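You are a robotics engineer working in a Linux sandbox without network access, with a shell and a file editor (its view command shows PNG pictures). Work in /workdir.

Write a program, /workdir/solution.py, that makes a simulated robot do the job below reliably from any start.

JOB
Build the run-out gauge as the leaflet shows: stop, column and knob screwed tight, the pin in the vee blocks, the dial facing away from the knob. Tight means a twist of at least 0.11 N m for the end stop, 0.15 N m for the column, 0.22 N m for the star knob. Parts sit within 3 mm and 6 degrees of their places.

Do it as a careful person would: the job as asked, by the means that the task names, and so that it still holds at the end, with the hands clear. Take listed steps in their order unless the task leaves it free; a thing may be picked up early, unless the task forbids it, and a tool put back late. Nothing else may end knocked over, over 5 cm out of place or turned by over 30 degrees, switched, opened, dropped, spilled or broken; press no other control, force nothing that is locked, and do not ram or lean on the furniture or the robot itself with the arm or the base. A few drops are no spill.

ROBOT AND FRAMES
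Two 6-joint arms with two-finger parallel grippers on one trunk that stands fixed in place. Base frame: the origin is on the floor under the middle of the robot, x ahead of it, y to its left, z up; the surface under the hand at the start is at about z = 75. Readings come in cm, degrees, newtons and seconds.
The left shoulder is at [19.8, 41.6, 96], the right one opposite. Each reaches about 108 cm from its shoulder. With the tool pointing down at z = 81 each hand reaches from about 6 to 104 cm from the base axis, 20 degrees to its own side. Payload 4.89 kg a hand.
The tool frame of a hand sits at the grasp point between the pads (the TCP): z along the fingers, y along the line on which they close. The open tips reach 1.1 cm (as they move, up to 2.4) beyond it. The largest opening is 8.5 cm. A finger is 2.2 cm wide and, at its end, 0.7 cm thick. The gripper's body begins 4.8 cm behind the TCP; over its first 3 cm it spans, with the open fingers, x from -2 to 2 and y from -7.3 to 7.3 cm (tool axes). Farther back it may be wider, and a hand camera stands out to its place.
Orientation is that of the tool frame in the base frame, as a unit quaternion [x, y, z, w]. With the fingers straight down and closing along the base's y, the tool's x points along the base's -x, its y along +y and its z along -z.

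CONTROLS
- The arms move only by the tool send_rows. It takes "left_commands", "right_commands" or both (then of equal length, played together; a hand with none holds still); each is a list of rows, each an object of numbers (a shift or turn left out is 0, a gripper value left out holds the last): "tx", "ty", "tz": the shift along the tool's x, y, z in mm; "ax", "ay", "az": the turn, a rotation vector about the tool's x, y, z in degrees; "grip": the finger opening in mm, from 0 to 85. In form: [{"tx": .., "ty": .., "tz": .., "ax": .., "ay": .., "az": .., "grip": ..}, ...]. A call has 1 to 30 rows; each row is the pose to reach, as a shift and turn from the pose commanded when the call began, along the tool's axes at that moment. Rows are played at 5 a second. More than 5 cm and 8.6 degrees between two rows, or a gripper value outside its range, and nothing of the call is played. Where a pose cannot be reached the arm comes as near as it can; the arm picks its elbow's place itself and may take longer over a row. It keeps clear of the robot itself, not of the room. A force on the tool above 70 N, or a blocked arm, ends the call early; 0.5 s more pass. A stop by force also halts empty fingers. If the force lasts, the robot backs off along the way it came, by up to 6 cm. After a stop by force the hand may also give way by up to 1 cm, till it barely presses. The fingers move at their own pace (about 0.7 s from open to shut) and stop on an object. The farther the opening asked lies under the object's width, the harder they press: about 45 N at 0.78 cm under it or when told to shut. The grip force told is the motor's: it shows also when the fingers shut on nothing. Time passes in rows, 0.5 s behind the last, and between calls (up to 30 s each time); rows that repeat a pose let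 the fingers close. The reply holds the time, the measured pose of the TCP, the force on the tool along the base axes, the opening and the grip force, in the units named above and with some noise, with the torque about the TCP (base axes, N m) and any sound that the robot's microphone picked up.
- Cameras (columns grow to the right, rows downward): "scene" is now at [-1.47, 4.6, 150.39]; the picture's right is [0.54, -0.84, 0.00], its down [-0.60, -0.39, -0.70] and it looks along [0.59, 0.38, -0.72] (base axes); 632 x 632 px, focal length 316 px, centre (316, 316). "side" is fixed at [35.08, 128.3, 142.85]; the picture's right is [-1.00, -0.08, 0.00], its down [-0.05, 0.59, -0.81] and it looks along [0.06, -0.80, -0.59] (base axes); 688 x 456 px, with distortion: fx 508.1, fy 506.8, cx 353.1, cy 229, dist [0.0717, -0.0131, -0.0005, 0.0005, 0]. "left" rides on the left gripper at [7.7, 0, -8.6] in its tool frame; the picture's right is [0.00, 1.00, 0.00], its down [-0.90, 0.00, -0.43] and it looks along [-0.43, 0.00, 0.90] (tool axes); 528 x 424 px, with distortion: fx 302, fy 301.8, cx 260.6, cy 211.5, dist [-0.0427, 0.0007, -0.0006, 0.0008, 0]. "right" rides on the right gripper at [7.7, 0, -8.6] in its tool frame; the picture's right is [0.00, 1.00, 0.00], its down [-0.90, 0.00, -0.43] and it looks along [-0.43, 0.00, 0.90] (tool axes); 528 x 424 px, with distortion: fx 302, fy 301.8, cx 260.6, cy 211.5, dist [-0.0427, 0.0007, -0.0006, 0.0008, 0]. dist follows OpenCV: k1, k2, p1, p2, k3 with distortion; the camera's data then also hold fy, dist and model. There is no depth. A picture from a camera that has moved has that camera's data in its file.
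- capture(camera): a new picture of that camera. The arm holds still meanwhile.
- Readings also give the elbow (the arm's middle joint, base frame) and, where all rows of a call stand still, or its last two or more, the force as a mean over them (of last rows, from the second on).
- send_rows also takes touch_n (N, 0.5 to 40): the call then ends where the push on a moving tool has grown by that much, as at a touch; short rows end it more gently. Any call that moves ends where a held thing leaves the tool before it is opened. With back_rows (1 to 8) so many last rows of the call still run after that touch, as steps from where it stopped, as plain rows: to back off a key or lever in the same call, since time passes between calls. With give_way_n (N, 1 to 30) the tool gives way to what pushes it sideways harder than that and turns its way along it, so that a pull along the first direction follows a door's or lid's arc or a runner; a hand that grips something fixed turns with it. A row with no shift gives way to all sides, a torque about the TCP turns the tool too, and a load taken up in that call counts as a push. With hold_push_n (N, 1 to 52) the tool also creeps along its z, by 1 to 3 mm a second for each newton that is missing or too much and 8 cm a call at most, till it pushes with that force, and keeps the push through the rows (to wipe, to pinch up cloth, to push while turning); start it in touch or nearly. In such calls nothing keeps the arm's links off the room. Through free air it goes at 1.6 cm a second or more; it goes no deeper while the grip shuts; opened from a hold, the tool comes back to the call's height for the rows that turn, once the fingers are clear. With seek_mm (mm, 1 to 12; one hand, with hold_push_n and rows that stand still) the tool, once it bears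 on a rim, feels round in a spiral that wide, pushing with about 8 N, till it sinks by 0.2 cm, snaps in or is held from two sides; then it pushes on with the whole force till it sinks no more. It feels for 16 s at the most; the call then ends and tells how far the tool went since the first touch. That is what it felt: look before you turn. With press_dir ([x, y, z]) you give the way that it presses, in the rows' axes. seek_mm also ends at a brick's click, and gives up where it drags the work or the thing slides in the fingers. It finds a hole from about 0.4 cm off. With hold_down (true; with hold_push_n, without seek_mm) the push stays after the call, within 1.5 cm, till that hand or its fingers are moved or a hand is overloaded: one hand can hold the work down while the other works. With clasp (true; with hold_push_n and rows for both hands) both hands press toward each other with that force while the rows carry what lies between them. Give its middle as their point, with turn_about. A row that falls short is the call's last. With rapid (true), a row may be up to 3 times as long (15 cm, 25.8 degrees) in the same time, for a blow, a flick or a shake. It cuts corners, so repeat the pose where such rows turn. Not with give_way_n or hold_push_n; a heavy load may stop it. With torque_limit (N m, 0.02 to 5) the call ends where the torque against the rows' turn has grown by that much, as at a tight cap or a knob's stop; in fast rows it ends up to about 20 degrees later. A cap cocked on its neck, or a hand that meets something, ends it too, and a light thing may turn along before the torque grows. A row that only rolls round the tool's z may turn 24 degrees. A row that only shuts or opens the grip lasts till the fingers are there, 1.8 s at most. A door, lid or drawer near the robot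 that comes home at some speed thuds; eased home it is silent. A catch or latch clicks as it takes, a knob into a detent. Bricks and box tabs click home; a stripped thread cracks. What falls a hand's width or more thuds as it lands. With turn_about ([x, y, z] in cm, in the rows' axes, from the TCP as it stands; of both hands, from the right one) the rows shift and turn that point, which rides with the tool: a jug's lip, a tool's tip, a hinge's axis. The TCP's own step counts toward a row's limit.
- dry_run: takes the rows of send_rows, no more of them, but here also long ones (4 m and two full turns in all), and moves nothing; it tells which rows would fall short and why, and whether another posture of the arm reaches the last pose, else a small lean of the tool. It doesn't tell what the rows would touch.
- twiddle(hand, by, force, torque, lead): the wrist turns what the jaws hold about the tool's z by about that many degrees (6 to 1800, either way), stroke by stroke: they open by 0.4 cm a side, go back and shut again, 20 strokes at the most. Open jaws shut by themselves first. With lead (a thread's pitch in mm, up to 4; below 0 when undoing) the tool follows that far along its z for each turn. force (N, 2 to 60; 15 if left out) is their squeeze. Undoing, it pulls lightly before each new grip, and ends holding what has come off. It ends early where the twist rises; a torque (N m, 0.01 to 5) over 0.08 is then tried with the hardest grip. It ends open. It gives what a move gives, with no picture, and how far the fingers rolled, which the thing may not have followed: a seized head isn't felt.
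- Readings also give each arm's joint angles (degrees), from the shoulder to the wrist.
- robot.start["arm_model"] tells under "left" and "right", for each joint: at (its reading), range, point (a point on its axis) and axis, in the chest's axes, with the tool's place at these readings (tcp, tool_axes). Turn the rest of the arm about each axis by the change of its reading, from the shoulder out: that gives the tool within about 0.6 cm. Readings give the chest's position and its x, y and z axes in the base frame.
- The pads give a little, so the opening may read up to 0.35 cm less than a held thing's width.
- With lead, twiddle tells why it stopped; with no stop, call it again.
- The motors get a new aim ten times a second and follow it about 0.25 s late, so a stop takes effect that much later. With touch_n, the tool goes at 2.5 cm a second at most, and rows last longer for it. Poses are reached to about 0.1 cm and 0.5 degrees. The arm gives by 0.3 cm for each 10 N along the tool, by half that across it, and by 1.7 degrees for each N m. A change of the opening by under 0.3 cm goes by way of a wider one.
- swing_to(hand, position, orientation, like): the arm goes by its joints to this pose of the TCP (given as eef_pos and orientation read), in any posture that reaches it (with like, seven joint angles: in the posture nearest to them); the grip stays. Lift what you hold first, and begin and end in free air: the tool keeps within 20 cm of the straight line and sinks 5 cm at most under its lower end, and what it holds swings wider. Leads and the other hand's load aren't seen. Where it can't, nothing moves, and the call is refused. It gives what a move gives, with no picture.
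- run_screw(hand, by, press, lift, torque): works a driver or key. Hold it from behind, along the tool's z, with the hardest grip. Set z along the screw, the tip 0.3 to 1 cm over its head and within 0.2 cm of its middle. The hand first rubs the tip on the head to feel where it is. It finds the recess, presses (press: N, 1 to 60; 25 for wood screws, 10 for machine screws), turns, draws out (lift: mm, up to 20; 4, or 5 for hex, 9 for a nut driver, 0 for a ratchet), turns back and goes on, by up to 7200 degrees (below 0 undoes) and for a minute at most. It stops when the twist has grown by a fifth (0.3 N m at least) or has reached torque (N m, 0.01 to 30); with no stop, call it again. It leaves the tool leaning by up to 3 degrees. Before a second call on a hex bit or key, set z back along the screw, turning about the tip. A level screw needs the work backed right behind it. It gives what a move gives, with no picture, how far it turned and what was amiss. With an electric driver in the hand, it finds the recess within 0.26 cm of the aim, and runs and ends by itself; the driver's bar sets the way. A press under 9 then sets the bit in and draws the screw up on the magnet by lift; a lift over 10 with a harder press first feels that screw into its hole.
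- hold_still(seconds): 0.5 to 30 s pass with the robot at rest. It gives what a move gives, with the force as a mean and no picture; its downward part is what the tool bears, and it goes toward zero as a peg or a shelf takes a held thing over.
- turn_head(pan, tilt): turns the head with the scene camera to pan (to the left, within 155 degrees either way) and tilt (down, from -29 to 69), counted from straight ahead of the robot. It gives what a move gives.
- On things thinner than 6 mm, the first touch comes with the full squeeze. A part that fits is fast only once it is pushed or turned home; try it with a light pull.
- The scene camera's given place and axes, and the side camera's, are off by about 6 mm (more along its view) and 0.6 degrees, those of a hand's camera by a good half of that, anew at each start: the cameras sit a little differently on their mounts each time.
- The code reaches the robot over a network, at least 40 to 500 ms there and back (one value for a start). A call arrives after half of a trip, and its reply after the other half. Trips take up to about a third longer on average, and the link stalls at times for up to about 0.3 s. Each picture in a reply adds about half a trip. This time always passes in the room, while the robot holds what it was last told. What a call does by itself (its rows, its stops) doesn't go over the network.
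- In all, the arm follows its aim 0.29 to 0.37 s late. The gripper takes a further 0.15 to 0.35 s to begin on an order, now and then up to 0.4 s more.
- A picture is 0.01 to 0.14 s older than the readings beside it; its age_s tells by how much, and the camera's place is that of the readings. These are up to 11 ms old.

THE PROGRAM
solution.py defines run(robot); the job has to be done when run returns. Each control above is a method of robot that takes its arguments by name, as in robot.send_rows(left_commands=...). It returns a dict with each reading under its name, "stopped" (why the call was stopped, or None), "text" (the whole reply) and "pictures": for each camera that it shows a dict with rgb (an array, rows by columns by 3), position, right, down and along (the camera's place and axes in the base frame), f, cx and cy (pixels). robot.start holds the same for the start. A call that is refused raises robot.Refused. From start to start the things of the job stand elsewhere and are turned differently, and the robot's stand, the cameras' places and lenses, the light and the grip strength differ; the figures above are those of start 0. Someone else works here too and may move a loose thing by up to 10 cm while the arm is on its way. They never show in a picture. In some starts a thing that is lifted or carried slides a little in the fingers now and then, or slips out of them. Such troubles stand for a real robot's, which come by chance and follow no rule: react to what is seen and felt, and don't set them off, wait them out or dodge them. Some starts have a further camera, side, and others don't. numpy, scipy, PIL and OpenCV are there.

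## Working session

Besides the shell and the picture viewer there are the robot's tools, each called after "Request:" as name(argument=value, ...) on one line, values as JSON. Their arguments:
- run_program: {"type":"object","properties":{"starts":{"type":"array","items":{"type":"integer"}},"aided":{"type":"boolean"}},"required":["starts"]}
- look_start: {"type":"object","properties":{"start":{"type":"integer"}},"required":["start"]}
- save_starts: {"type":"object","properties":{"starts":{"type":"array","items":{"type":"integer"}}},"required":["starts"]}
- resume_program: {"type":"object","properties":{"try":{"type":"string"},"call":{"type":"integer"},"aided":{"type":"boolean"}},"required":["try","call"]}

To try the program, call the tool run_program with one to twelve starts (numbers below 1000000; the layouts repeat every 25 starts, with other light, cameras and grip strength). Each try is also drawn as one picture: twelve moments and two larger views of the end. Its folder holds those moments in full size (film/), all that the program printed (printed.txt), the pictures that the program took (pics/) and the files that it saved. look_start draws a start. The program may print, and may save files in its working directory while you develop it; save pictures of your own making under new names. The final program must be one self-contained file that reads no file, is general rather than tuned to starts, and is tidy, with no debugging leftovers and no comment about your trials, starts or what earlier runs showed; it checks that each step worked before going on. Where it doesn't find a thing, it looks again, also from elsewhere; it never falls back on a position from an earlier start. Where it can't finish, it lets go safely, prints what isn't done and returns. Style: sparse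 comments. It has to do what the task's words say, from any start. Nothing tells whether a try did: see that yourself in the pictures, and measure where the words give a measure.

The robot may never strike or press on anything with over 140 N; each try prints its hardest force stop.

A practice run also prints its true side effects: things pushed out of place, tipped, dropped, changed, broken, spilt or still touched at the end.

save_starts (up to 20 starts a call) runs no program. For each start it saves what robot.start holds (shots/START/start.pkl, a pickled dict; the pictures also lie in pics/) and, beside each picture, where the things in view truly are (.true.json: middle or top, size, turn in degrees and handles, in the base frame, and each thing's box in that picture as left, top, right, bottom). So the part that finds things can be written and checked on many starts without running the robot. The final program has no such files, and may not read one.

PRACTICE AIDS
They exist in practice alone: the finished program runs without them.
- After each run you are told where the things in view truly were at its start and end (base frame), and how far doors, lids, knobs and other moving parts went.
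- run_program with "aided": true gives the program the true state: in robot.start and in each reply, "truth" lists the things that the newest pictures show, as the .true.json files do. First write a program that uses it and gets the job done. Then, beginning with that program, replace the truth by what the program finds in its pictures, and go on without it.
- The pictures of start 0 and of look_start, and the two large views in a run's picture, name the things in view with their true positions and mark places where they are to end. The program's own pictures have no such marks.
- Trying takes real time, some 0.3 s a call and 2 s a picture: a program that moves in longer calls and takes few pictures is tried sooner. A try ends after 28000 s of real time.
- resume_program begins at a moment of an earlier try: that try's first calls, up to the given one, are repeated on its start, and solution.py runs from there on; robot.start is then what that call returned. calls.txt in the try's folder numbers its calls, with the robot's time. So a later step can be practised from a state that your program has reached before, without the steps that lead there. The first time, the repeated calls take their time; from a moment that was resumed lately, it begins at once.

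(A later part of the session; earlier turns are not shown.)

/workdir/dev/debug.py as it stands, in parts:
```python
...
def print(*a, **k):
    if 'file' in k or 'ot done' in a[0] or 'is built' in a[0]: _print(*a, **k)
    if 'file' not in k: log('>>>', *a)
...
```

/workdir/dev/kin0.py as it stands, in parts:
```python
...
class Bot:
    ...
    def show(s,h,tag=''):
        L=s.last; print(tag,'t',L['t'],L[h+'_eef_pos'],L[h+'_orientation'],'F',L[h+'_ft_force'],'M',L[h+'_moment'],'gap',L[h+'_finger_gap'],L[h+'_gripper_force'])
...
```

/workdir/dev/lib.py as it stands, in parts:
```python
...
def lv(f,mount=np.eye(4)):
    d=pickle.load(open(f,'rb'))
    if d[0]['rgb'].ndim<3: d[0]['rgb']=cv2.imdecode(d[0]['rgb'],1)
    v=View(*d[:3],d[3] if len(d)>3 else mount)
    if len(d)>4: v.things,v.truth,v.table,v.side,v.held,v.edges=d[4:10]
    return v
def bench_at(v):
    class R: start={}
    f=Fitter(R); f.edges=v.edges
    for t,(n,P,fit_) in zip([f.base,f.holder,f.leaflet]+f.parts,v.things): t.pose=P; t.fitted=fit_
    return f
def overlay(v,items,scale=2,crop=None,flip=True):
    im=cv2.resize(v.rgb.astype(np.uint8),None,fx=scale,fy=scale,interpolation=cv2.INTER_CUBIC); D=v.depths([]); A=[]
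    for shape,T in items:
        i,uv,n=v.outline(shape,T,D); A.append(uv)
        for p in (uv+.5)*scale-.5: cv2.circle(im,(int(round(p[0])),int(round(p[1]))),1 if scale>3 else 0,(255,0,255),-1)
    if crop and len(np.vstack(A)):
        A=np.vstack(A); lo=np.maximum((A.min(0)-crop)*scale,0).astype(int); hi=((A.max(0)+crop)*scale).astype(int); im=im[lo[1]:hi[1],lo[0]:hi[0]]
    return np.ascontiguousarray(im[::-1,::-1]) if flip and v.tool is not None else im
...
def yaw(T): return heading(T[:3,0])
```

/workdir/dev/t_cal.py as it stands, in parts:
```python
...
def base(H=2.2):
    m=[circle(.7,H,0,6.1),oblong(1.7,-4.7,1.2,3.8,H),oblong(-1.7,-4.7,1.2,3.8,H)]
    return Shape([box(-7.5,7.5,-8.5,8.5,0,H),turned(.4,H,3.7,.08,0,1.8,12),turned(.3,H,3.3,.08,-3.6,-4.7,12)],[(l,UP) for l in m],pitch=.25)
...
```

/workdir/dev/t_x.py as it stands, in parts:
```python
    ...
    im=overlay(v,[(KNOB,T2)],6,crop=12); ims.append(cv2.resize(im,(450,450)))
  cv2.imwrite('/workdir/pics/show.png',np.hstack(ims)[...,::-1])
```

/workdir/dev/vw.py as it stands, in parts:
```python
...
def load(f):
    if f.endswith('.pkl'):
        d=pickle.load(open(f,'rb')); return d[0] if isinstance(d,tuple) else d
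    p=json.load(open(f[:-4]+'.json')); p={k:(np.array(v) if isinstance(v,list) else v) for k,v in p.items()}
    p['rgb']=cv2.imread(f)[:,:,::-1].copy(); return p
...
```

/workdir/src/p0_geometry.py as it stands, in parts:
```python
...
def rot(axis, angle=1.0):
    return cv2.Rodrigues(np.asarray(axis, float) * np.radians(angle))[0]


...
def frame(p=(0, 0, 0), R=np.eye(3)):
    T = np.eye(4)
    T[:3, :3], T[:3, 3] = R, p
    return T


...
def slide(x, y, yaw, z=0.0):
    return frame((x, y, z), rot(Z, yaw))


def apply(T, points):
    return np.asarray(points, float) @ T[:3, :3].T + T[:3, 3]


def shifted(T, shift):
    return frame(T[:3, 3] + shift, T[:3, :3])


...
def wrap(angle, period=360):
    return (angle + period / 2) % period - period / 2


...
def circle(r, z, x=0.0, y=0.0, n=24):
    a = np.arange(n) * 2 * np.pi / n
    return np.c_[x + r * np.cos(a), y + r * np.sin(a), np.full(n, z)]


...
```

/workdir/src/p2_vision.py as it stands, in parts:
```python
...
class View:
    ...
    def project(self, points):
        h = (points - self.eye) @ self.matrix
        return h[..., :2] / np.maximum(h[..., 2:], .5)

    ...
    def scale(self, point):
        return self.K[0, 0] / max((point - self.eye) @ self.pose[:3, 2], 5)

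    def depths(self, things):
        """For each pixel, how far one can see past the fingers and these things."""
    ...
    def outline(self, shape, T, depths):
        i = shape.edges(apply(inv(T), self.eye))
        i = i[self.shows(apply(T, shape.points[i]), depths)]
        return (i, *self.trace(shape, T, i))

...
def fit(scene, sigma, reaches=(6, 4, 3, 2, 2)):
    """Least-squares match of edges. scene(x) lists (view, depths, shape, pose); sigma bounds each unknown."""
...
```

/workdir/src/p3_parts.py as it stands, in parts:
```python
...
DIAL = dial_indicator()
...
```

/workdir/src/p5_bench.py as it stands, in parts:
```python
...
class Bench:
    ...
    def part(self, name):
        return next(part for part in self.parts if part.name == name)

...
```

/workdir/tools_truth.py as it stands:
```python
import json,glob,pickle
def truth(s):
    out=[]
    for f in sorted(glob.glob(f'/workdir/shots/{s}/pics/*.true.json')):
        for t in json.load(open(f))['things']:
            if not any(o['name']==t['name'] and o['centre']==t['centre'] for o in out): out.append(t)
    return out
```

```bash
cd /workdir && for s in 0 1 2 3 4 6; do echo "-- $s"; grep -h "  load" runs/014_start$s/log.txt | sed -e 's/TRUE c.*d\[/d[/' | cut -c13-100 | tr '\n' ';' | sed -e 's/  */ /g' -e 's/load \[0. 0. 0.\] turn 0.0//g' -e 's/score/s/g' ; echo; done
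```

```text
-- 0
 load [-0.06 0. -0.15] turn 0.1 gap 2.00 s 0.45 d[-0.03 -0.07 0.18];  gap 2.42 s 0.40 d[-0.01 -0. 0.06];  gap 1.18 s 0.43 d[ 0.04 -0.05 0. ];  gap 3.61 s 0.20 d[ 0.06 0.11 -0.04];  gap 3.62 s 0.37 d[ 0.03 0.01 -0.04];  gap 1.22 s 0.04 d[ 0.06 0.07 -0.01];  gap 2.47 s 0.43 d[0.07 0.02 0.01];  gap 2.48 s 0.45 d[ 0.02 0.02 -0.05]; load [-0.06 0. 0.05] turn 0.5 gap 2.96 s 0.76 d[ 0.11 -0.08 -0.09];  gap 2.48 s 0.54 d[ 0.11 0.06 -0.02];  gap 3.65 s 0.42 d[ 0.01 0.05 -0.04];  gap 2.16 s 0.39 d[0. 0.05 0. ];  gap 4.37 s 0.06 d[-0.14 0.05 0.06];  gap 1.61 s 0.17 d[0.01 0.02 0.23];
-- 1
  gap 2.01 s 0.25 d[-0.04 0.01 -0.01];  gap 2.42 s 0.15 d[ 0.07 0.02 -0. ];  gap 1.21 s 0.40 d[ 0.09 -0.04 -0.03]; load [0.03 0. 0.11] turn 0.1 gap 3.62 s 0.34 d[-0.01 0.02 -0.11];  gap 0.99 s 0.07 d[-0.07 0.03 -0.01];  gap 1.21 s 0.16 d[-0.05 -0.02 0.02];  gap 2.48 s 0.32 d[-0.01 -0.04 -0.06];  gap 2.36 s 0.38 d[ 0.05 -0.01 -0.01];  gap 3.01 s 0.44 d[-0.05 0.01 -0.01];  gap 2.48 s 0.46 d[ 0.03 0.01 -0.04];  gap 3.51 s 0.14 d[0.05 0.05 0.07];  gap 2.18 s 0.22 d[-0.03 0.03 0.02];  gap 4.36 s 0.08 d[-0.03 0.04 -0.02];
-- 2
 load [-0.06 0. -0.21] turn 0.5 gap 2.02 s 0.26 d[-0.05 0. 0.21]; load [-0.05 0. -0.13] turn 0.0 gap 2.39 s 0.33 d[ 0.03 -0. 0.16];  gap 2.39 s 0.17 d[ 0.02 -0.06 0.09]; load [-0.04 0. -0.14] turn 0.7 gap 1.20 s 0.36 d[ 0.01 -0.04 0.19];  gap 3.60 s 0.31 d[-0.02 0.04 0.01];  gap 3.61 s 0.28 d[0.02 0.06 0.04];  gap 1.20 s 0.26 d[0.02 0.03 0.04]; load [-0.05 0. -0.15] turn 0.3 gap 2.46 s 0.36 d[ 0.02 -0.03 0.12]; load [-0.05 0. -0.17] turn 0.4 gap 2.49 s 0.40 d[0.05 0.03 0.09]; load [-0.12 0. 0.09] turn 0.5 gap 3.00 s 0.61 d[ 0.06 -0.07 -0.08];  gap 3.00 s 0.42 d[ 0.06 -0.02 0.03];  gap 3.00 s 0.32 d[0.02 0.03 0.06];  gap 3.00 s 0.25 d[ 0.08 -0. 0.01];  gap 3.00 s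 0.55 d[-0.08 -0.1 0.02];  gap 2.99 s 0.36 d[-0.04 -0.05 0.31];  gap 2.47 s 0.34 d[-0.08 0.01 0.04]; load [-0.03 0. -0.14] turn 0.2 gap 3.52 s 0.52 d[-0.04 -0.05 0.05]; load [-0.03 0. -0.12] turn 0.6 gap 2.18 s 0.44 d[ 0.01 -0.04 0.14];  gap 4.37 s 0.04 d[ 0.02 0.03 -0.05];
-- 3
  gap 1.99 s 0.49 d[-0.07 0.03 -0.03];  gap 2.39 s 0.38 d[-0.03 0.08 0.03];  gap 1.19 s 0.39 d[0.02 0.01 0.01];  gap 3.61 s 0.32 d[-0.01 0.04 -0.04];  gap 0.98 s 0.08 d[0.07 0.03 0.06];  gap 1.18 s 0.08 d[ 0.02 -0.04 0.01];  gap 2.49 s 0.41 d[ 0.02 0.05 -0.03]; load [-0.04 0. -0.08] turn 0.4 gap 2.40 s 0.41 d[-0.03 -0.01 0.02];  gap 3.00 s 0.62 d[-0.05 0.03 0.03];  gap 2.98 s 0.62 d[ 0.04 0.05 -0.04]; load [-0.04 0. -0.07] turn 0.8 gap 2.47 s 0.61 d[ 0.02 -0.03 0.07];  gap 3.63 s 0.42 d[ 0.01 0.03 -0.05];  gap 2.16 s 0.60 d[ 0.08 -0.01 0.02];  gap 4.36 s 0.07 d[-0.02 -0.02 0.03];
-- 4
  gap 1.95 s 0.39 d[-0.02 -0.01 -0.02];  gap 2.39 s 0.41 d[-0.05 -0.05 -0.01];  gap 1.19 s 0.37 d[-0.1 -0.02 0. ];  gap 3.60 s 0.26 d[ 0.04 -0.07 -0.05];  gap 0.99 s 0.16 d[ 0.04 0.02 -0.04];  gap 1.16 s 0.10 d[ 0.05 -0.04 0.03]; load [-0.03 0. -0.08] turn 0.5 gap 2.41 s 0.54 d[-0.02 -0.04 0.02];  gap 2.35 s 0.53 d[-0.05 -0.01 -0.03];  gap 3.00 s 0.66 d[-0.08 0.06 -0. ];  gap 2.51 s 0.63 d[-0. 0.04 -0.04];  gap 3.54 s 0.45 d[-0.09 0.01 -0. ]; load [-0.03 0. -0.09] turn 0.7 gap 2.17 s 0.59 d[-0.04 -0.03 0.09];  gap 4.33 s 0.01 d[ 0.22 0.16 -3.37];  gap 4.30 s 0.02 d[-1.16 -0.26 -2.77];  gap 1.58 s 0.02 d[-0.74 -0.08 -2.43];
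-- 6
 load [-0.04 0. -0.14] turn 0.4 gap 2.03 s 0.52 d[0.03 0.05 0.12];  gap 2.39 s 0.43 d[-0.04 0.02 -0. ];  gap 1.19 s 0.45 d[-0.1 -0.01 -0.05];  gap 3.61 s 0.29 d[-0.08 -0.01 -0.04];  gap 1.01 s 0.24 d[ 0.05 -0.05 -0.03];  gap 1.19 s 0.24 d[-0.01 -0.04 0. ];  gap 2.42 s 0.38 d[-0.05 -0.04 -0.05];  gap 2.44 s 0.44 d[0.01 0. 0.04];  gap 3.00 s 0.61 d[ 0.01 -0.02 -0.02];  gap 2.49 s 0.47 d[-0.02 -0.03 0. ];  gap 3.53 s 0.41 d[-0.03 0.02 0.05];  gap 2.15 s 0.49 d[-0.11 0.05 -0. ];  gap 4.39 s 0.24 d[ 0.06 -0. -0.01];  gap 4.39 s 0.47 d[-0.09 0.18 0.23];
```

```bash
cd /workdir && cat > dev/t_y.py <<'EOF'
exec(open('/workdir/dev/lib.py').read())
for s in (0,1,3,4,6):
    out=[]
    for x in sorted(glob.glob(f'runs/014_start{s}/v*.pkl')):
        d=pickle.load(open(x,'rb')); B=d[4][0][1]; th={n:(P,ft) for n,P,ft in d[4]}
        if not th['thin spacer'][1]: continue
        a=[t for t in d[5] if t['name']=='gauge arm']; r=[t for t in d[5] if 'rod' in t['name']]
        if a and norm(apply(inv(B),a[0]['centre'])[:2])<2:
            out.append('%s%s:%.0f/%.2f/%.0f'%(x[-6:-4],(d[8] or '')[:6],wrap(a[0]['yaw']-yaw(B)),apply(inv(B),r[0]['centre'])[0] if r else 9,wrap(yaw(th['gauge arm'][0])-yaw(B))))
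    print(s,' '.join(out))
EOF
python3 dev/t_y.py; awk '/==== PART dial/{f=1} f' runs/014_start6/log.txt | cut -c1-220 | grep -v "view\|send_rows"; ls runs/014_start6/v*.pkl | tail -1
```

```text
0 59gauge :0/0.12/0 60:0/0.12/0 61:0/0.12/-0 62washer:0/0.12/-0 63:-1/0.12/-0 64:-1/0.12/-0 65star k:-1/0.12/-0 66:-1/0.08/-0 67:-1/0.08/-0 68stem b:-1/0.08/-0 69:-1/0.08/-1 70:-1/0.08/-1 71:-1/0.08/-1 72dial i:-1/0.08/-1 73:-1/0.08/-1 74:-1/0.08/-1 75dial i:-1/0.08/-1 76:-1/0.20/-1 77:-1/0.20/-1 78:-2/0.24/-1 79:-2/0.24/-1 80:-2/0.24/-1 81:-2/0.24/-1 82:-2/0.24/-1
1 46gauge :-0/-0.00/-0 47:1/-0.00/0 48:1/-0.00/1 49washer:1/-0.00/1 50:-0/-0.00/1 51:-0/-0.00/1 52star k:-0/-0.00/1 53:1/-0.00/1 54:1/-0.00/1 55stem b:1/-0.00/1 56:1/-0.00/1 57:1/-0.00/1 58dial i:1/-0.00/1 59:3/-0.13/1 60:3/-0.13/1 61:3/-0.13/1 62:3/-0.13/1 63:3/-0.13/1 64:3/-0.13/1 65:3/-0.13/1 66:3/-0.13/1
3 57gauge :-0/-0.03/-0 58:-0/-0.03/0 59:-0/-0.03/0 60washer:-0/-0.03/0 61:-0/-0.03/0 62:-0/-0.03/0 63star k:-0/-0.03/0 64:1/-0.03/0 65:1/-0.03/0 66stem b:1/-0.03/0 67:1/-0.03/1 68:1/-0.03/1 69dial i:1/-0.03/1 70:1/-0.03/1 71:1/-0.03/1 72:1/-0.03/1 73:1/-0.03/1 74:1/-0.03/1 75:1/-0.03/1 76:1/-0.03/1
4 61gauge :-1/0.01/-0 62:-1/0.01/0 63:-1/0.01/-0 64washer:-1/0.01/-0 65:-1/0.01/-0 66:-1/0.01/-0 67star k:-1/0.01/-0 68:-1/0.01/-0 69:-1/0.01/-0 70:0/0.01/-0 71:0/0.01/-0 72stem b:0/0.01/-0 73:1/0.01/0 74:1/0.01/0 75dial i:1/0.01/0 76:1/0.01/0 77:1/0.01/0 78:1/0.01/0 79:1/0.01/0 80:1/0.01/0 81:1/0.01/0 82:1/0.01/0 83dial i:1/0.01/0 84:1/0.01/0 85:1/0.01/0 86dial i:1/0.01/0 87:1/0.01/0 88:1/0.01/0 89:1/0.01/0 90:1/0.01/0 91:1/0.01/0 92:1/0.01/0 93:1/0.01/0
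6 56gauge :0/-0.05/-0 57:1/-0.05/0 58:1/-0.05/1 59washer:1/-0.05/1 60:1/-0.05/1 61:1/-0.05/1 62star k:1/-0.05/1 63:2/-0.12/1 64:2/-0.12/1 65stem b:2/-0.12/1 66:1/-0.05/2 67:1/-0.05/2 68dial i:1/-0.05/2 69:3/-0.20/2 70:3/-0.20/2 71dial i:3/-0.20/2 72:3/-0.20/2 73:3/-0.20/2 74:3/-0.20/2 75:3/-0.20/2 76:3/-0.20/2
 391   1468 ==== PART dial indicator (41.54 -20.85 75.00 y-52.1 t0.0) seat (67.57 -6.28 87.66 y-141.2 t90.0) cpu 347
 391   1468   plan left grip 0 tilt 30 (41.78 -20.66 77.59 y-142.1 t150.0) seat (67.57 -6.28 87.66 y-141.2 t90.0)
 394   1480   nearby dial indicator r 1.2 score 0.58 0.58 (41.54 -20.85 75.00 y-52.1 t0.0) -> (41.57 -20.89 75.00 y-48.9 t0.0) TRUE c[40.3, -22.1, 75.8] z[75.0, 76.6] y-49 t90 d[0.01 0.11 0.  ]
 394   1480   plan left grip 0 tilt 30 (41.81 -20.69 77.59 y-138.9 t150.0) seat (67.57 -6.28 87.66 y-141.2 t90.0)
 398   1498   took dial indicator gap 4.39 F [-0.2 -0.6 -1.1] grip 30.5
 402   1509   load [0. 0. 0.] turn 0.0 gap 4.39 score 0.24 TRUE c[66.9, -5.5, 91.8] z[87.2, 96.3] y-141 t0 d[ 0.06 -0.   -0.01]
 402   1509   base score 0.31 exposure 0.27 True
 406   1523   lowered (67.52 -6.11 89.67 y-141.3 t89.8) over goal 2.38
 407   1543       TEXT the left tool went since the first touch: [-0.12, -0.11, -0.1]
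 407   1543   inserted (67.31 -6.33 87.29 y-145.0 t90.4) seat (67.49 -6.13 87.66 y-141.2 t90.0)
 411   1553   nearby dial indicator r 0.5 score 0.52 0.52 (67.31 -6.33 87.66 y-141.2 t90.0) -> (66.75 -6.00 87.66 y-155.8 t90.0) TRUE c[66.9, -5.8, 85.7] z[81.2, 90.3] y-145 t0 d[-0.48  0.53  0.28]
 411   1553   plan left grip 0 tilt 0 (66.42 -5.27 89.19 y114.2 t180.0) seat (67.49 -6.13 87.66 y-141.2 t90.0)
 414   1561   nearby dial indicator r 1.2 score 0.53 0.53 (66.75 -6.00 87.66 y-155.8 t90.0) -> (67.34 -6.34 87.66 y-144.4 t90.0) TRUE c[66.9, -5.8, 85.7] z[81.2, 90.3] y-145 t0 d[-0.02  0.11  0.28]
 414   1561   plan left grip 0 tilt 0 (66.88 -5.69 89.19 y125.6 t180.0) seat (67.49 -6.13 87.66 y-141.2 t90.0)
 419   1577   took dial indicator gap 4.39 F [-0.2  0.4  0.3] grip 31.1
 423   1585   load [0. 0. 0.] turn 0.0 gap 4.39 score 0.47 TRUE c[67.0, -5.7, 91.7] z[87.1, 96.2] y-143 t1 d[-0.09  0.18  0.23]
 423   1585   base score 0.24 exposure 0.42 True
 427   1603   lowered (67.36 -6.34 87.67 y-141.2 t90.0) over goal 0.36
 427   1603   inserted (67.36 -6.34 87.67 y-141.2 t90.0) seat (67.38 -6.34 87.66 y-141.2 t90.0)
 431   1610   nearby dial indicator r 0.5 score 0.63 0.63 (67.36 -6.34 87.66 y-141.2 t90.0) -> (67.33 -6.38 87.66 y-141.9 t90.0) TRUE c[66.9, -5.9, 85.7] z[81.2, 90.3] y-142 t0 d[-0.06  0.15  0.28]
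 431   1610 >>> The dial indicator is in place.
 445   1655 >>> The gauge is built.
 445   1655 END cpu 360
runs/014_start6/v076.pkl
```

```bash
cd /workdir && cat > dev/t_y.py <<'EOF'
exec(open('/workdir/dev/lib.py').read())
rows=[]
for s in (0,1,3,6):
    ims=[]
    for x in sorted(glob.glob(f'runs/014_start{s}/v*.pkl'))[-4:]:
        v=lv(x); f=bench_at(v); im=overlay(v,[],1); c=[t for t in v.truth if 'dial' in t['name']]; b=[t for t in v.truth if 'base' in t['name']]
        cv2.putText(im,'%d dial %s base %s bel %.0f/%.0f'%(s,c and c[0]['yaw'],b and b[0]['yaw'],yaw(f.part('dial indicator').pose),yaw(f.base.pose)),(5,400),0,.6,(255,0,0),2); ims.append(im[60:,60:470] if 0 else im)
    rows.append(np.hstack(ims))
cv2.imwrite('pics/show.png',np.vstack(rows)[...,::-1])
EOF
python3 dev/t_y.py
```

```text
(no output)
```

View /workdir/pics/show.png

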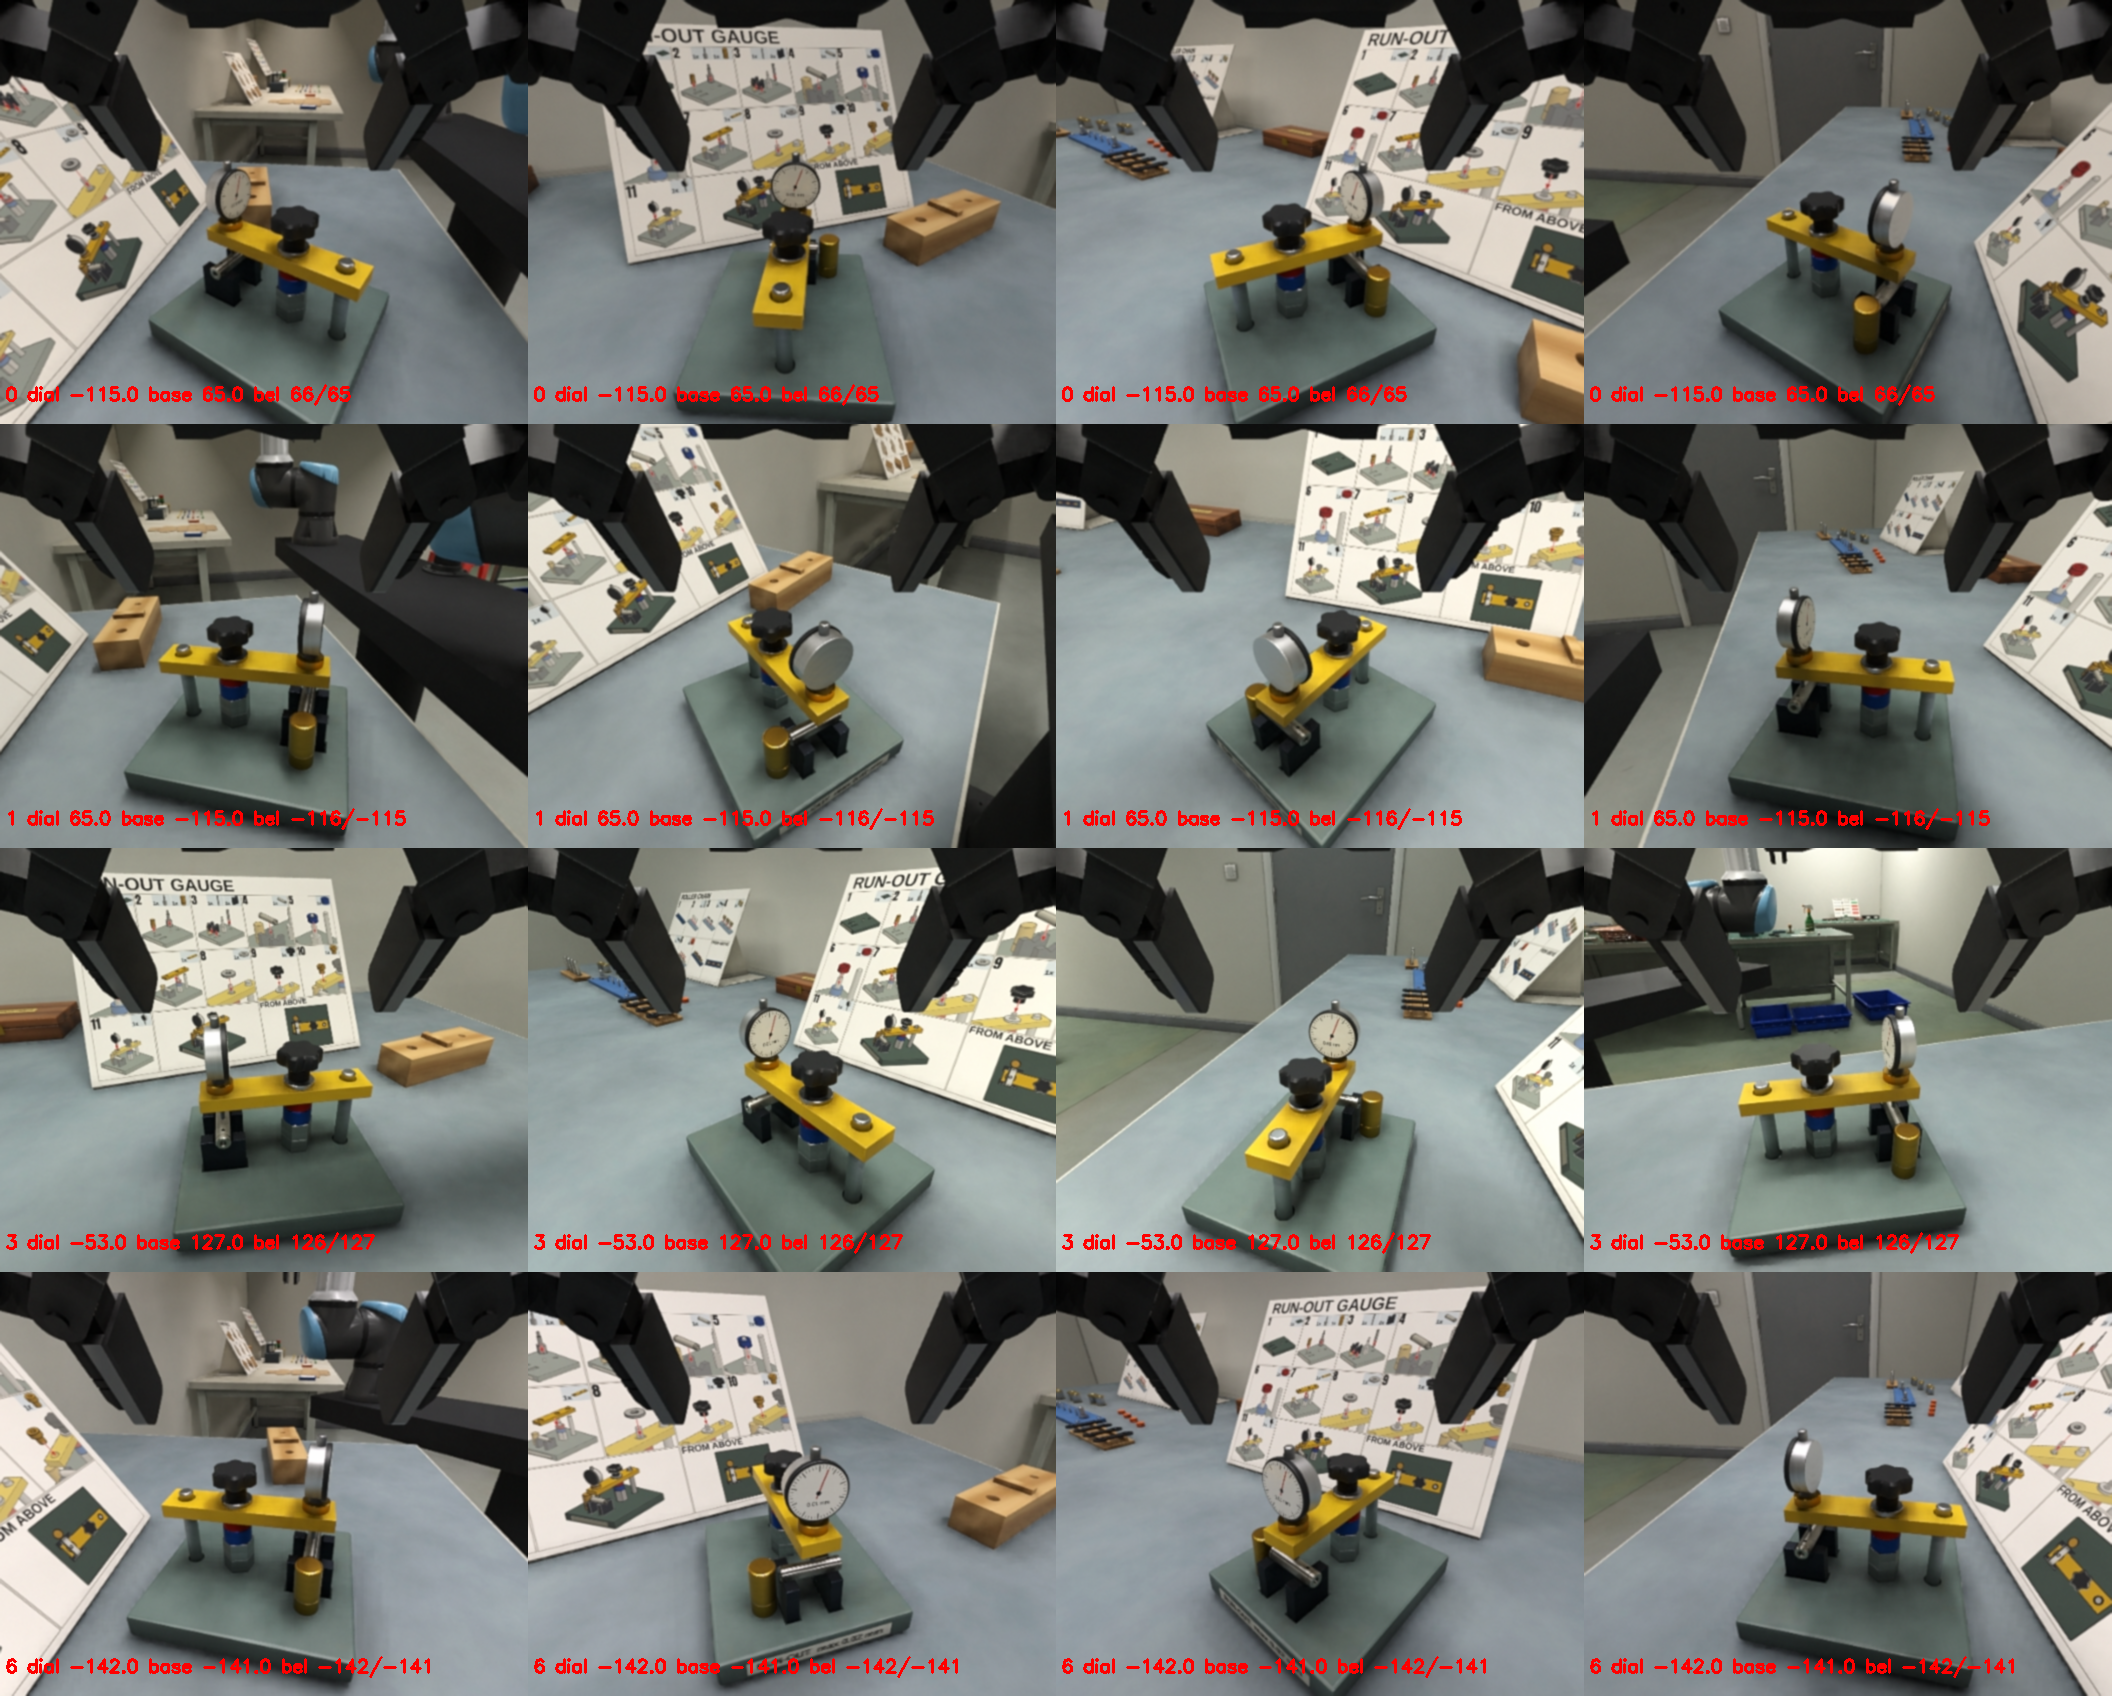

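```bash
cd /workdir && for s in 0 1 3; do awk '/==== PART dial/{f=1} f' runs/014_start$s/log.txt | grep "nearby\|plan" | sed -e 's/dial indicator//' -e 's/TRUE c.*\] y/TRUE y/' | cut -c13-170; echo; done
cat > dev/t_y.py <<'EOF'
exec(open('/workdir/dev/lib.py').read())
def dpose(t): return slide(*t['centre'][:2],t['yaw'],t['foot_top_z'][0])@frame((0,.8,6.2),rot(X,90))
ims=[]
for s,n in ((2,115),(2,116),(6,73),(6,76),(1,63),(1,64),(3,73),(6,70)):
    v=lv(f'runs/014_start{s}/v{n:03d}.pkl'); t=[t for t in v.truth if 'dial' in t['name']][0]; T=dpose(t); D=v.depths([])
    x=fit(lambda x:[(v,D,DIAL,shifted(T,x))],[.3,.3,.3]); T=shifted(T,x)
    c=v.project(apply(T,[0,0,.8])); r=v.scale(T[:3,3])*3.2; k=500/(2*r)
    M=np.array([[k,0,250-k*c[0]],[0,k,250-k*c[1]]]); im=cv2.warpAffine(v.rgb.astype(np.uint8),M,(500,500),flags=cv2.INTER_CUBIC)
    for p in v.outline(DIAL,T,D)[1]: cv2.circle(im,tuple((M@[*p,1]).round().astype(int).tolist()),1,(255,0,255),-1)
    ims.append(im[::-1,::-1])
cv2.imwrite('pics/show.png',np.vstack([np.hstack(ims[:4]),np.hstack(ims[4:])])[...,::-1])
EOF
python3 dev/t_y.py
```

```text
  plan left grip 1 tilt 45 (50.27 8.00 77.47 y155.5 t135.0) seat (50.58 47.22 87.62 y-25.1 t90.0)
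  nearby  r 1.2 score 0.52 0.52 (49.57 8.32 75.00 y-84.5 t0.0) -> (49.62 8.32 75.00 y-77.3 t0.0) TRUE y-77 t90 d[ 0.08 -0.05  0.  ]
  plan left grip 1 tilt 30 (49.89 8.46 77.59 y-152.3 t150.0) seat (50.38 47.28 87.62 y-10.1 t90.0)
  nearby  r 1.2 score 0.56 0.56 (49.62 8.32 75.00 y-77.3 t0.0) -> (49.60 8.39 75.00 y-77.2 t0.0) TRUE y-77 t90 d[0.07 0.02 0.  ]
  plan left grip 1 tilt 30 (49.88 8.54 77.59 y-152.2 t150.0) seat (50.38 47.28 87.62 y-10.1 t90.0)
  nearby  r 0.5 score 0.48 0.48 (50.24 47.11 87.62 y-10.1 t90.0) -> (50.17 46.74 87.62 y-0.9 t90.0) TRUE y-9 t0 d[-0.14 -0.56  0.24]
  plan left grip 2 tilt 0 (50.16 45.94 90.13 y179.1 t180.0) seat (49.81 46.97 87.62 y34.9 t90.0)
  nearby  r 1.2 score 0.38 0.38 (50.17 46.74 87.62 y-0.9 t90.0) -> (50.13 45.64 87.62 y172.3 t90.0) TRUE y-9 t0 d[-0.06 -0.07  0.24]
  plan left grip 2 tilt 0 (50.24 46.43 90.13 y172.3 t180.0) seat (50.13 45.53 87.62 y169.9 t90.0)
  nearby  r 0.5 score 0.44 0.44 (50.13 45.71 87.62 y170.2 t90.0) -> (50.10 45.61 87.62 y170.6 t90.0) TRUE y-10 t0 d[-0.07 -0.1   0.24]
  nearby  r 1.2 score 0.41 0.41 (50.10 45.61 87.62 y170.6 t90.0) -> (50.10 45.63 87.62 y170.6 t90.0) TRUE y-10 t0 d[-0.07 -0.08  0.24]
  nearby  r 0.5 score 0.43 0.43 (49.55 46.76 87.62 y65.2 t90.0) -> (49.57 46.70 87.62 y66.3 t90.0) TRUE y-115 t0 d[ 0.1  -0.02  0.24]

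  plan left grip 0 tilt 45 (39.82 10.02 77.47 y170.8 t135.0) seat (35.17 35.57 87.55 y170.2 t90.0)
  nearby  r 1.2 score 0.59 0.59 (40.58 9.89 75.00 y80.8 t0.0) -> (40.60 9.89 75.00 y81.3 t0.0) TRUE y81 t90 d[ 0.06 -0.07  0.  ]
  plan left grip 0 tilt 45 (39.85 10.00 77.47 y171.3 t135.0) seat (35.17 35.57 87.55 y170.2 t90.0)
  nearby  r 0.5 score 0.18 0.18 (35.16 35.46 87.55 y170.2 t90.0) -> (35.00 36.96 87.55 y27.9 t90.0) TRUE y170 t0 d[0.07 0.05 0.17]
  nearby  r 1.2 score 0.33 0.33 (35.00 36.96 87.55 y27.9 t90.0) -> (35.13 35.32 87.55 y171.1 t90.0) TRUE y170 t0 d[-0.04 -0.09  0.17]
  nearby  r 1.2 score 0.36 0.36 (35.13 35.32 87.55 y171.1 t90.0) -> (35.41 36.90 87.55 y-10.7 t90.0) TRUE y170 t0 d[-0.04 -0.08  0.17]
  nearby  r 0.5 score 0.41 0.41 (35.97 35.84 87.55 y-114.8 t90.0) -> (35.98 35.91 87.55 y-115.7 t90.0) TRUE y65 t0 d[-0.04  0.05  0.17]

  plan right grip 0 tilt 45 (64.44 -12.54 77.47 y163.2 t135.0) seat (81.71 0.30 87.53 y-142.9 t90.0)
  nearby  r 1.2 score 0.50 0.50 (65.17 -12.76 75.00 y73.2 t0.0) -> (65.26 -12.77 75.00 y73.6 t0.0) TRUE y74 t90 d[0.07 0.06 0.  ]
  plan right grip 0 tilt 45 (64.53 -12.55 77.47 y163.6 t135.0) seat (81.71 0.30 87.53 y-142.9 t90.0)
  nearby  r 0.5 score 0.67 0.67 (81.68 0.33 87.53 y-142.9 t90.0) -> (81.67 0.38 87.53 y-142.4 t90.0) TRUE y-143 t0 d[-0.02  0.02  0.15]
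  nearby  r 1.2 score 0.42 0.42 (81.67 0.38 87.53 y-142.4 t90.0) -> (80.66 1.55 87.53 y36.3 t90.0) TRUE y-143 t0 d[-0.07 -0.09  0.15]
  nearby  r 0.5 score 0.42 0.42 (80.52 0.46 87.53 y127.1 t90.0) -> (80.54 0.54 87.53 y126.1 t90.0) TRUE y-53 t0 d[0.09 0.01 0.15]
```

View /workdir/pics/show.png

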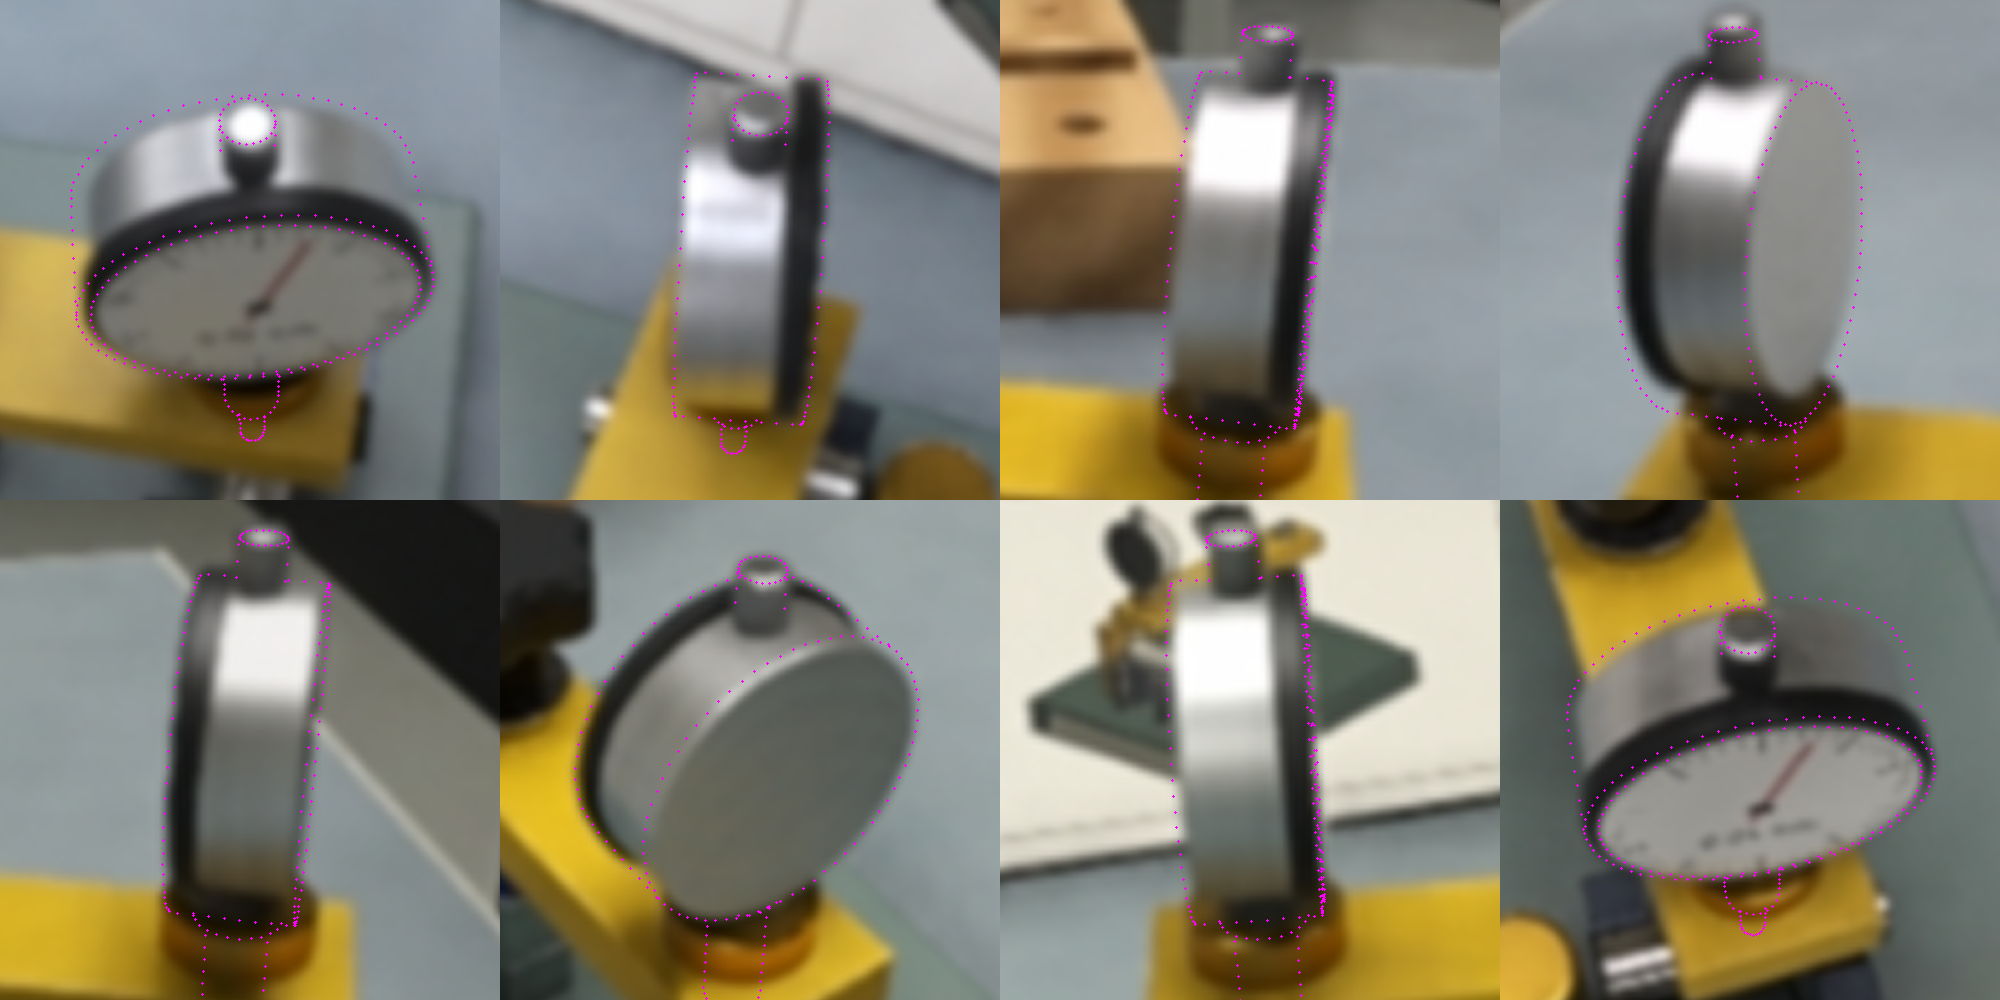

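```bash
cd /workdir && awk '/==== PART gauge arm/{f=1} /==== PART washer/{f=0} f' runs/014_start2/log.txt | grep -v "  view\|base score" | sed -e 's/gauge arm//' -e 's/z\[[0-9., ]*\]//' -e "s/send_rows//" -e 's/ M \[.*\] gap/ gap/' | cut -c1-175 | head -70
```

```text
 390   1281 ==== PART  (91.52 21.31 75.00 y92.2 t0.0) seat (74.48 9.61 82.84 y64.5 t0.0) cpu 356
 390   1281   plan left grip 0 tilt 0 (91.52 21.31 77.52 y-177.8 t180.0) seat (74.48 9.61 82.84 y64.5 t0.0)
 393   1289   nearby  r 1.2 score 0.75 0.75 (91.52 21.31 75.00 y92.2 t0.0) -> (91.55 21.20 75.00 y91.9 t0.0) TRUE c[91.6, 21.2, 75.6]  y92 t0 d[-0.05 -0.    0.  ]
 393   1289   plan left grip 0 tilt 0 (91.55 21.20 77.52 y-178.1 t180.0) seat (74.48 9.61 82.84 y64.5 t0.0)
 395   1298      {'touch_n': 8} |  | pos [91.6, 21.16, 78.03] F [-0.5, -0.3, -0.4] gap 4.42
 401   1310   took  gap 3.00 F [-0.1  0.   0.1] grip 24.7
 405   1319   load [-0.12  0.    0.09] turn 0.5 gap 3.00 score 0.61 TRUE c[74.5, 9.5, 88.4]  y64 t0 d[ 0.06 -0.07 -0.08]
 411   1336      {'touch_n': 3.5} | row 21 (left): TOUCH | pos [74.34, 9.61, 86.4] F [1.4, -1.3, -0.9] gap 3.0
 411   1336   lowered (74.50 9.52 83.79 y64.6 t0.4) over goal 1.30
 412   1340      {'hold_push_n': 8, 'seek_mm': 4, 'press_dir': [0.01, 0.0, 1.0]} | row 3 (left): it sank and bears again, or is held from two sides | pos [74.41, 9.53, 85.48] 
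 412   1340       TEXT the left tool went since the first touch: [0.07, -0.08, -0.93]
 412   1340   inserted (74.55 9.47 82.87 y64.6 t0.3) seat (74.48 9.61 82.84 y64.5 t0.0)
 416   1348   nearby  r 0.5 score 0.66 0.66 (74.55 9.47 82.84 y64.5 t0.0) -> (74.45 9.59 82.84 y-115.4 t0.0) TRUE c[74.5, 9.5, 83.5]  y64 t1 d[-0.05  0.09 -0.06]
 416   1348   plan right grip 0 tilt 0 (74.45 9.59 85.36 y154.6 t180.0) seat (74.48 9.61 82.84 y64.5 t0.0)
 443   1435   base (75.02 9.35 74.84 y64.5 t0.0) -> (75.01 9.29 74.93 y65.0 t0.0)
 443   1435 CAL right 8 [-0.01  0.2  -0.6 ] [0.38 0.13 0.05] (75.01 9.29 74.93 y65.0 t0.0)
 447   1450   nearby  r 1.2 score 0.68 0.68 (74.45 9.59 82.84 y-115.4 t0.0) -> (74.45 9.60 82.84 y-115.4 t0.0) TRUE c[74.5, 9.5, 83.5]  y64 t1 d[-0.05  0.1  -0.06]
 447   1450   plan right grip 0 tilt 0 (74.45 9.60 85.36 y154.6 t180.0) seat (74.46 9.55 82.93 y65.0 t0.0)
 449   1459      {'touch_n': 8} |  | pos [74.51, 9.62, 85.86] F [-0.8, 1.0, 0.9] gap 4.44
 452   1466   took  gap 3.00 F [-0.3 -2.8 -0.8] grip 24.6
 457   1482   load [0. 0. 0.] turn 0.0 gap 3.00 score 0.42 TRUE c[74.4, 9.6, 88.6]  y-115 t0 d[ 0.06 -0.02  0.03]
 463   1497      {'touch_n': 3.5} | row 6 (right): TOUCH | pos [74.46, 9.59, 88.34] F [0.2, -0.1, 1.0] gap 3.0
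 463   1497   lowered (74.52 9.57 85.85 y64.6 t0.3) over goal 3.27
 464   1515      {'hold_push_n': 8, 'seek_mm': 4, 'press_dir': [-0.0, 0.0, 1.0]} |  | pos [74.46, 9.62, 88.33] F [-0.5, -1.3, 6.9] gap 3.0
 464   1515       TEXT the right tool went since the first touch: [0.0, 0.03, -0.01]
 468   1522   load [0. 0. 0.] turn 0.0 gap 3.00 score 0.32 TRUE c[74.4, 9.5, 88.6]  y-115 t0 d[0.02 0.03 0.06]
 474   1538      {'touch_n': 3.5} | row 5 (right): TOUCH | pos [74.41, 9.63, 88.33] F [0.8, -0.2, 0.6] gap 3.0
 474   1538   lowered (74.47 9.61 85.84 y64.7 t0.1) over goal 3.26
 475   1556      {'hold_push_n': 8, 'seek_mm': 4, 'press_dir': [-0.0, 0.0, 1.0]} |  | pos [74.42, 9.64, 88.32] F [-1.8, 2.9, 6.6] gap 3.0
 475   1556       TEXT the right tool went since the first touch: [0.02, 0.01, -0.01]
 479   1563   load [0. 0. 0.] turn 0.0 gap 3.00 score 0.25 TRUE c[74.4, 9.6, 88.6]  y-115 t1 d[ 0.08 -0.    0.01]
 485   1579      {'touch_n': 3.5} | row 6 (right): TOUCH | pos [74.41, 9.55, 88.34] F [0.1, -0.2, 0.8] gap 3.0
 485   1579   lowered (74.44 9.51 85.85 y65.0 t0.7) over goal 3.27
 486   1597      {'hold_push_n': 8, 'seek_mm': 4, 'press_dir': [0.0, -0.01, 1.0]} |  | pos [74.46, 9.6, 88.33] F [-2.1, -2.9, 7.6] gap 3.0
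 486   1597       TEXT the right tool went since the first touch: [0.05, 0.05, 0.0]
 487   1600 >>> With the : it would not go in.
 490   1608   load [0. 0. 0.] turn 0.0 gap 3.00 score 0.55 TRUE c[42.8, 3.9, 77.6]  y150 t1 d[-0.08 -0.1   0.02]
 492   1616      {'touch_n': 3.5} | row 7 (right): TOUCH | pos [42.79, 3.97, 77.52] F [0.0, 0.3, 0.9] gap 3.0
 492   1616   lowered (42.77 3.92 75.03 y-29.8 t0.2) over goal 1.03
 496   1624   nearby  r 0.5 score 0.84 0.84 (42.77 3.92 75.00 y-30.0 t0.0) -> (42.71 3.92 75.00 y150.6 t0.0) TRUE c[42.8, 4.0, 75.6]  y150 t0 d[-0.09 -0.08  0.  ]
 496   1624   plan right grip 0 tilt 0 (42.71 3.92 77.52 y-119.4 t180.0) seat (74.46 9.55 82.93 y65.0 t0.0)
 499   1631   nearby  r 1.2 score 0.85 0.85 (42.71 3.92 75.00 y150.6 t0.0) -> (42.72 3.96 75.00 y150.6 t0.0) TRUE c[42.8, 4.0, 75.6]  y150 t0 d[-0.08 -0.04  0.  ]
 499   1631   plan right grip 0 tilt 0 (42.72 3.96 77.52 y-119.4 t180.0) seat (74.46 9.55 82.93 y65.0 t0.0)
 501   1641      {'touch_n': 8} |  | pos [42.76, 3.89, 78.05] F [-0.5, 0.0, 0.6] gap 4.46
 507   1654   took  gap 3.00 F [-0.2 -0.6 -0.3] grip 24.6
 509   1660      {} | row 9 (right): the held thing left the tool | pos [56.43, 8.73, 84.25] F [0.4, 0.9, -0.1] gap 0.0
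 509   1660 >>> With the : stopped in row 9 (right hand): the held thing left the tool; the commanded pose is now the measured one.
 516   1676   sweep  [95, 96] 0.17 (51.26 10.61 75.00 y138.8 t0.0)
 516   1676   inspect  [56.43  8.73 84.25] False None
 519   1685   sweep  [97] 0.80 (46.94 5.65 75.00 y140.5 t0.0)
 525   1702   sweep  [98, 99] 0.58 (47.09 5.72 75.00 y139.8 t0.0)
 525   1702   inspect  [46.94  5.65 75.6 ] True (47.09 5.72 75.00 y139.8 t0.0)
 525   1702   plan right grip 0 tilt 0 (47.09 5.72 77.52 y-130.2 t180.0) seat (74.46 9.55 82.93 y65.0 t0.0)
 528   1712   nearby  r 1.2 score 0.84 0.84 (47.09 5.72 75.00 y139.8 t0.0) -> (47.06 5.78 75.00 y140.6 t0.0) TRUE c[47.2, 5.8, 75.6]  y140 t0 d[-0.14 -0.02  0.  ]
 528   1712   plan right grip 0 tilt 0 (47.06 5.78 77.52 y-129.4 t180.0) seat (74.46 9.55 82.93 y65.0 t0.0)
 530   1721      {'touch_n': 8} |  | pos [47.02, 5.86, 78.11] F [-0.1, -0.3, -0.1] gap 4.4
 533   1727   took  gap 2.99 F [-1.  -1.2  1.8] grip 24.8
 537   1738   load [0. 0. 0.] turn 0.0 gap 2.99 score 0.36 TRUE c[74.5, 9.5, 88.3]  y65 t0 d[-0.04 -0.05  0.31]
 543   1756      {'touch_n': 3.5} | row 25 (right): TOUCH | pos [74.43, 9.59, 85.8] F [0.7, -0.2, 1.4] gap 2.99
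 543   1756   lowered (74.46 9.58 83.33 y64.8 t0.1) over goal 0.75
 543   1756   inserted (74.46 9.58 83.33 y64.8 t0.1) seat (74.46 9.55 82.93 y65.0 t0.0)
 547   1764   nearby  r 0.5 score 0.71 0.71 (74.46 9.58 82.93 y65.0 t0.0) -> (74.43 9.63 82.93 y65.2 t0.0) TRUE c[74.5, 9.6, 83.5]  y65 t1 d[-0.07  0.03  0.03]
 547   1764 >>> The  is in place.
```

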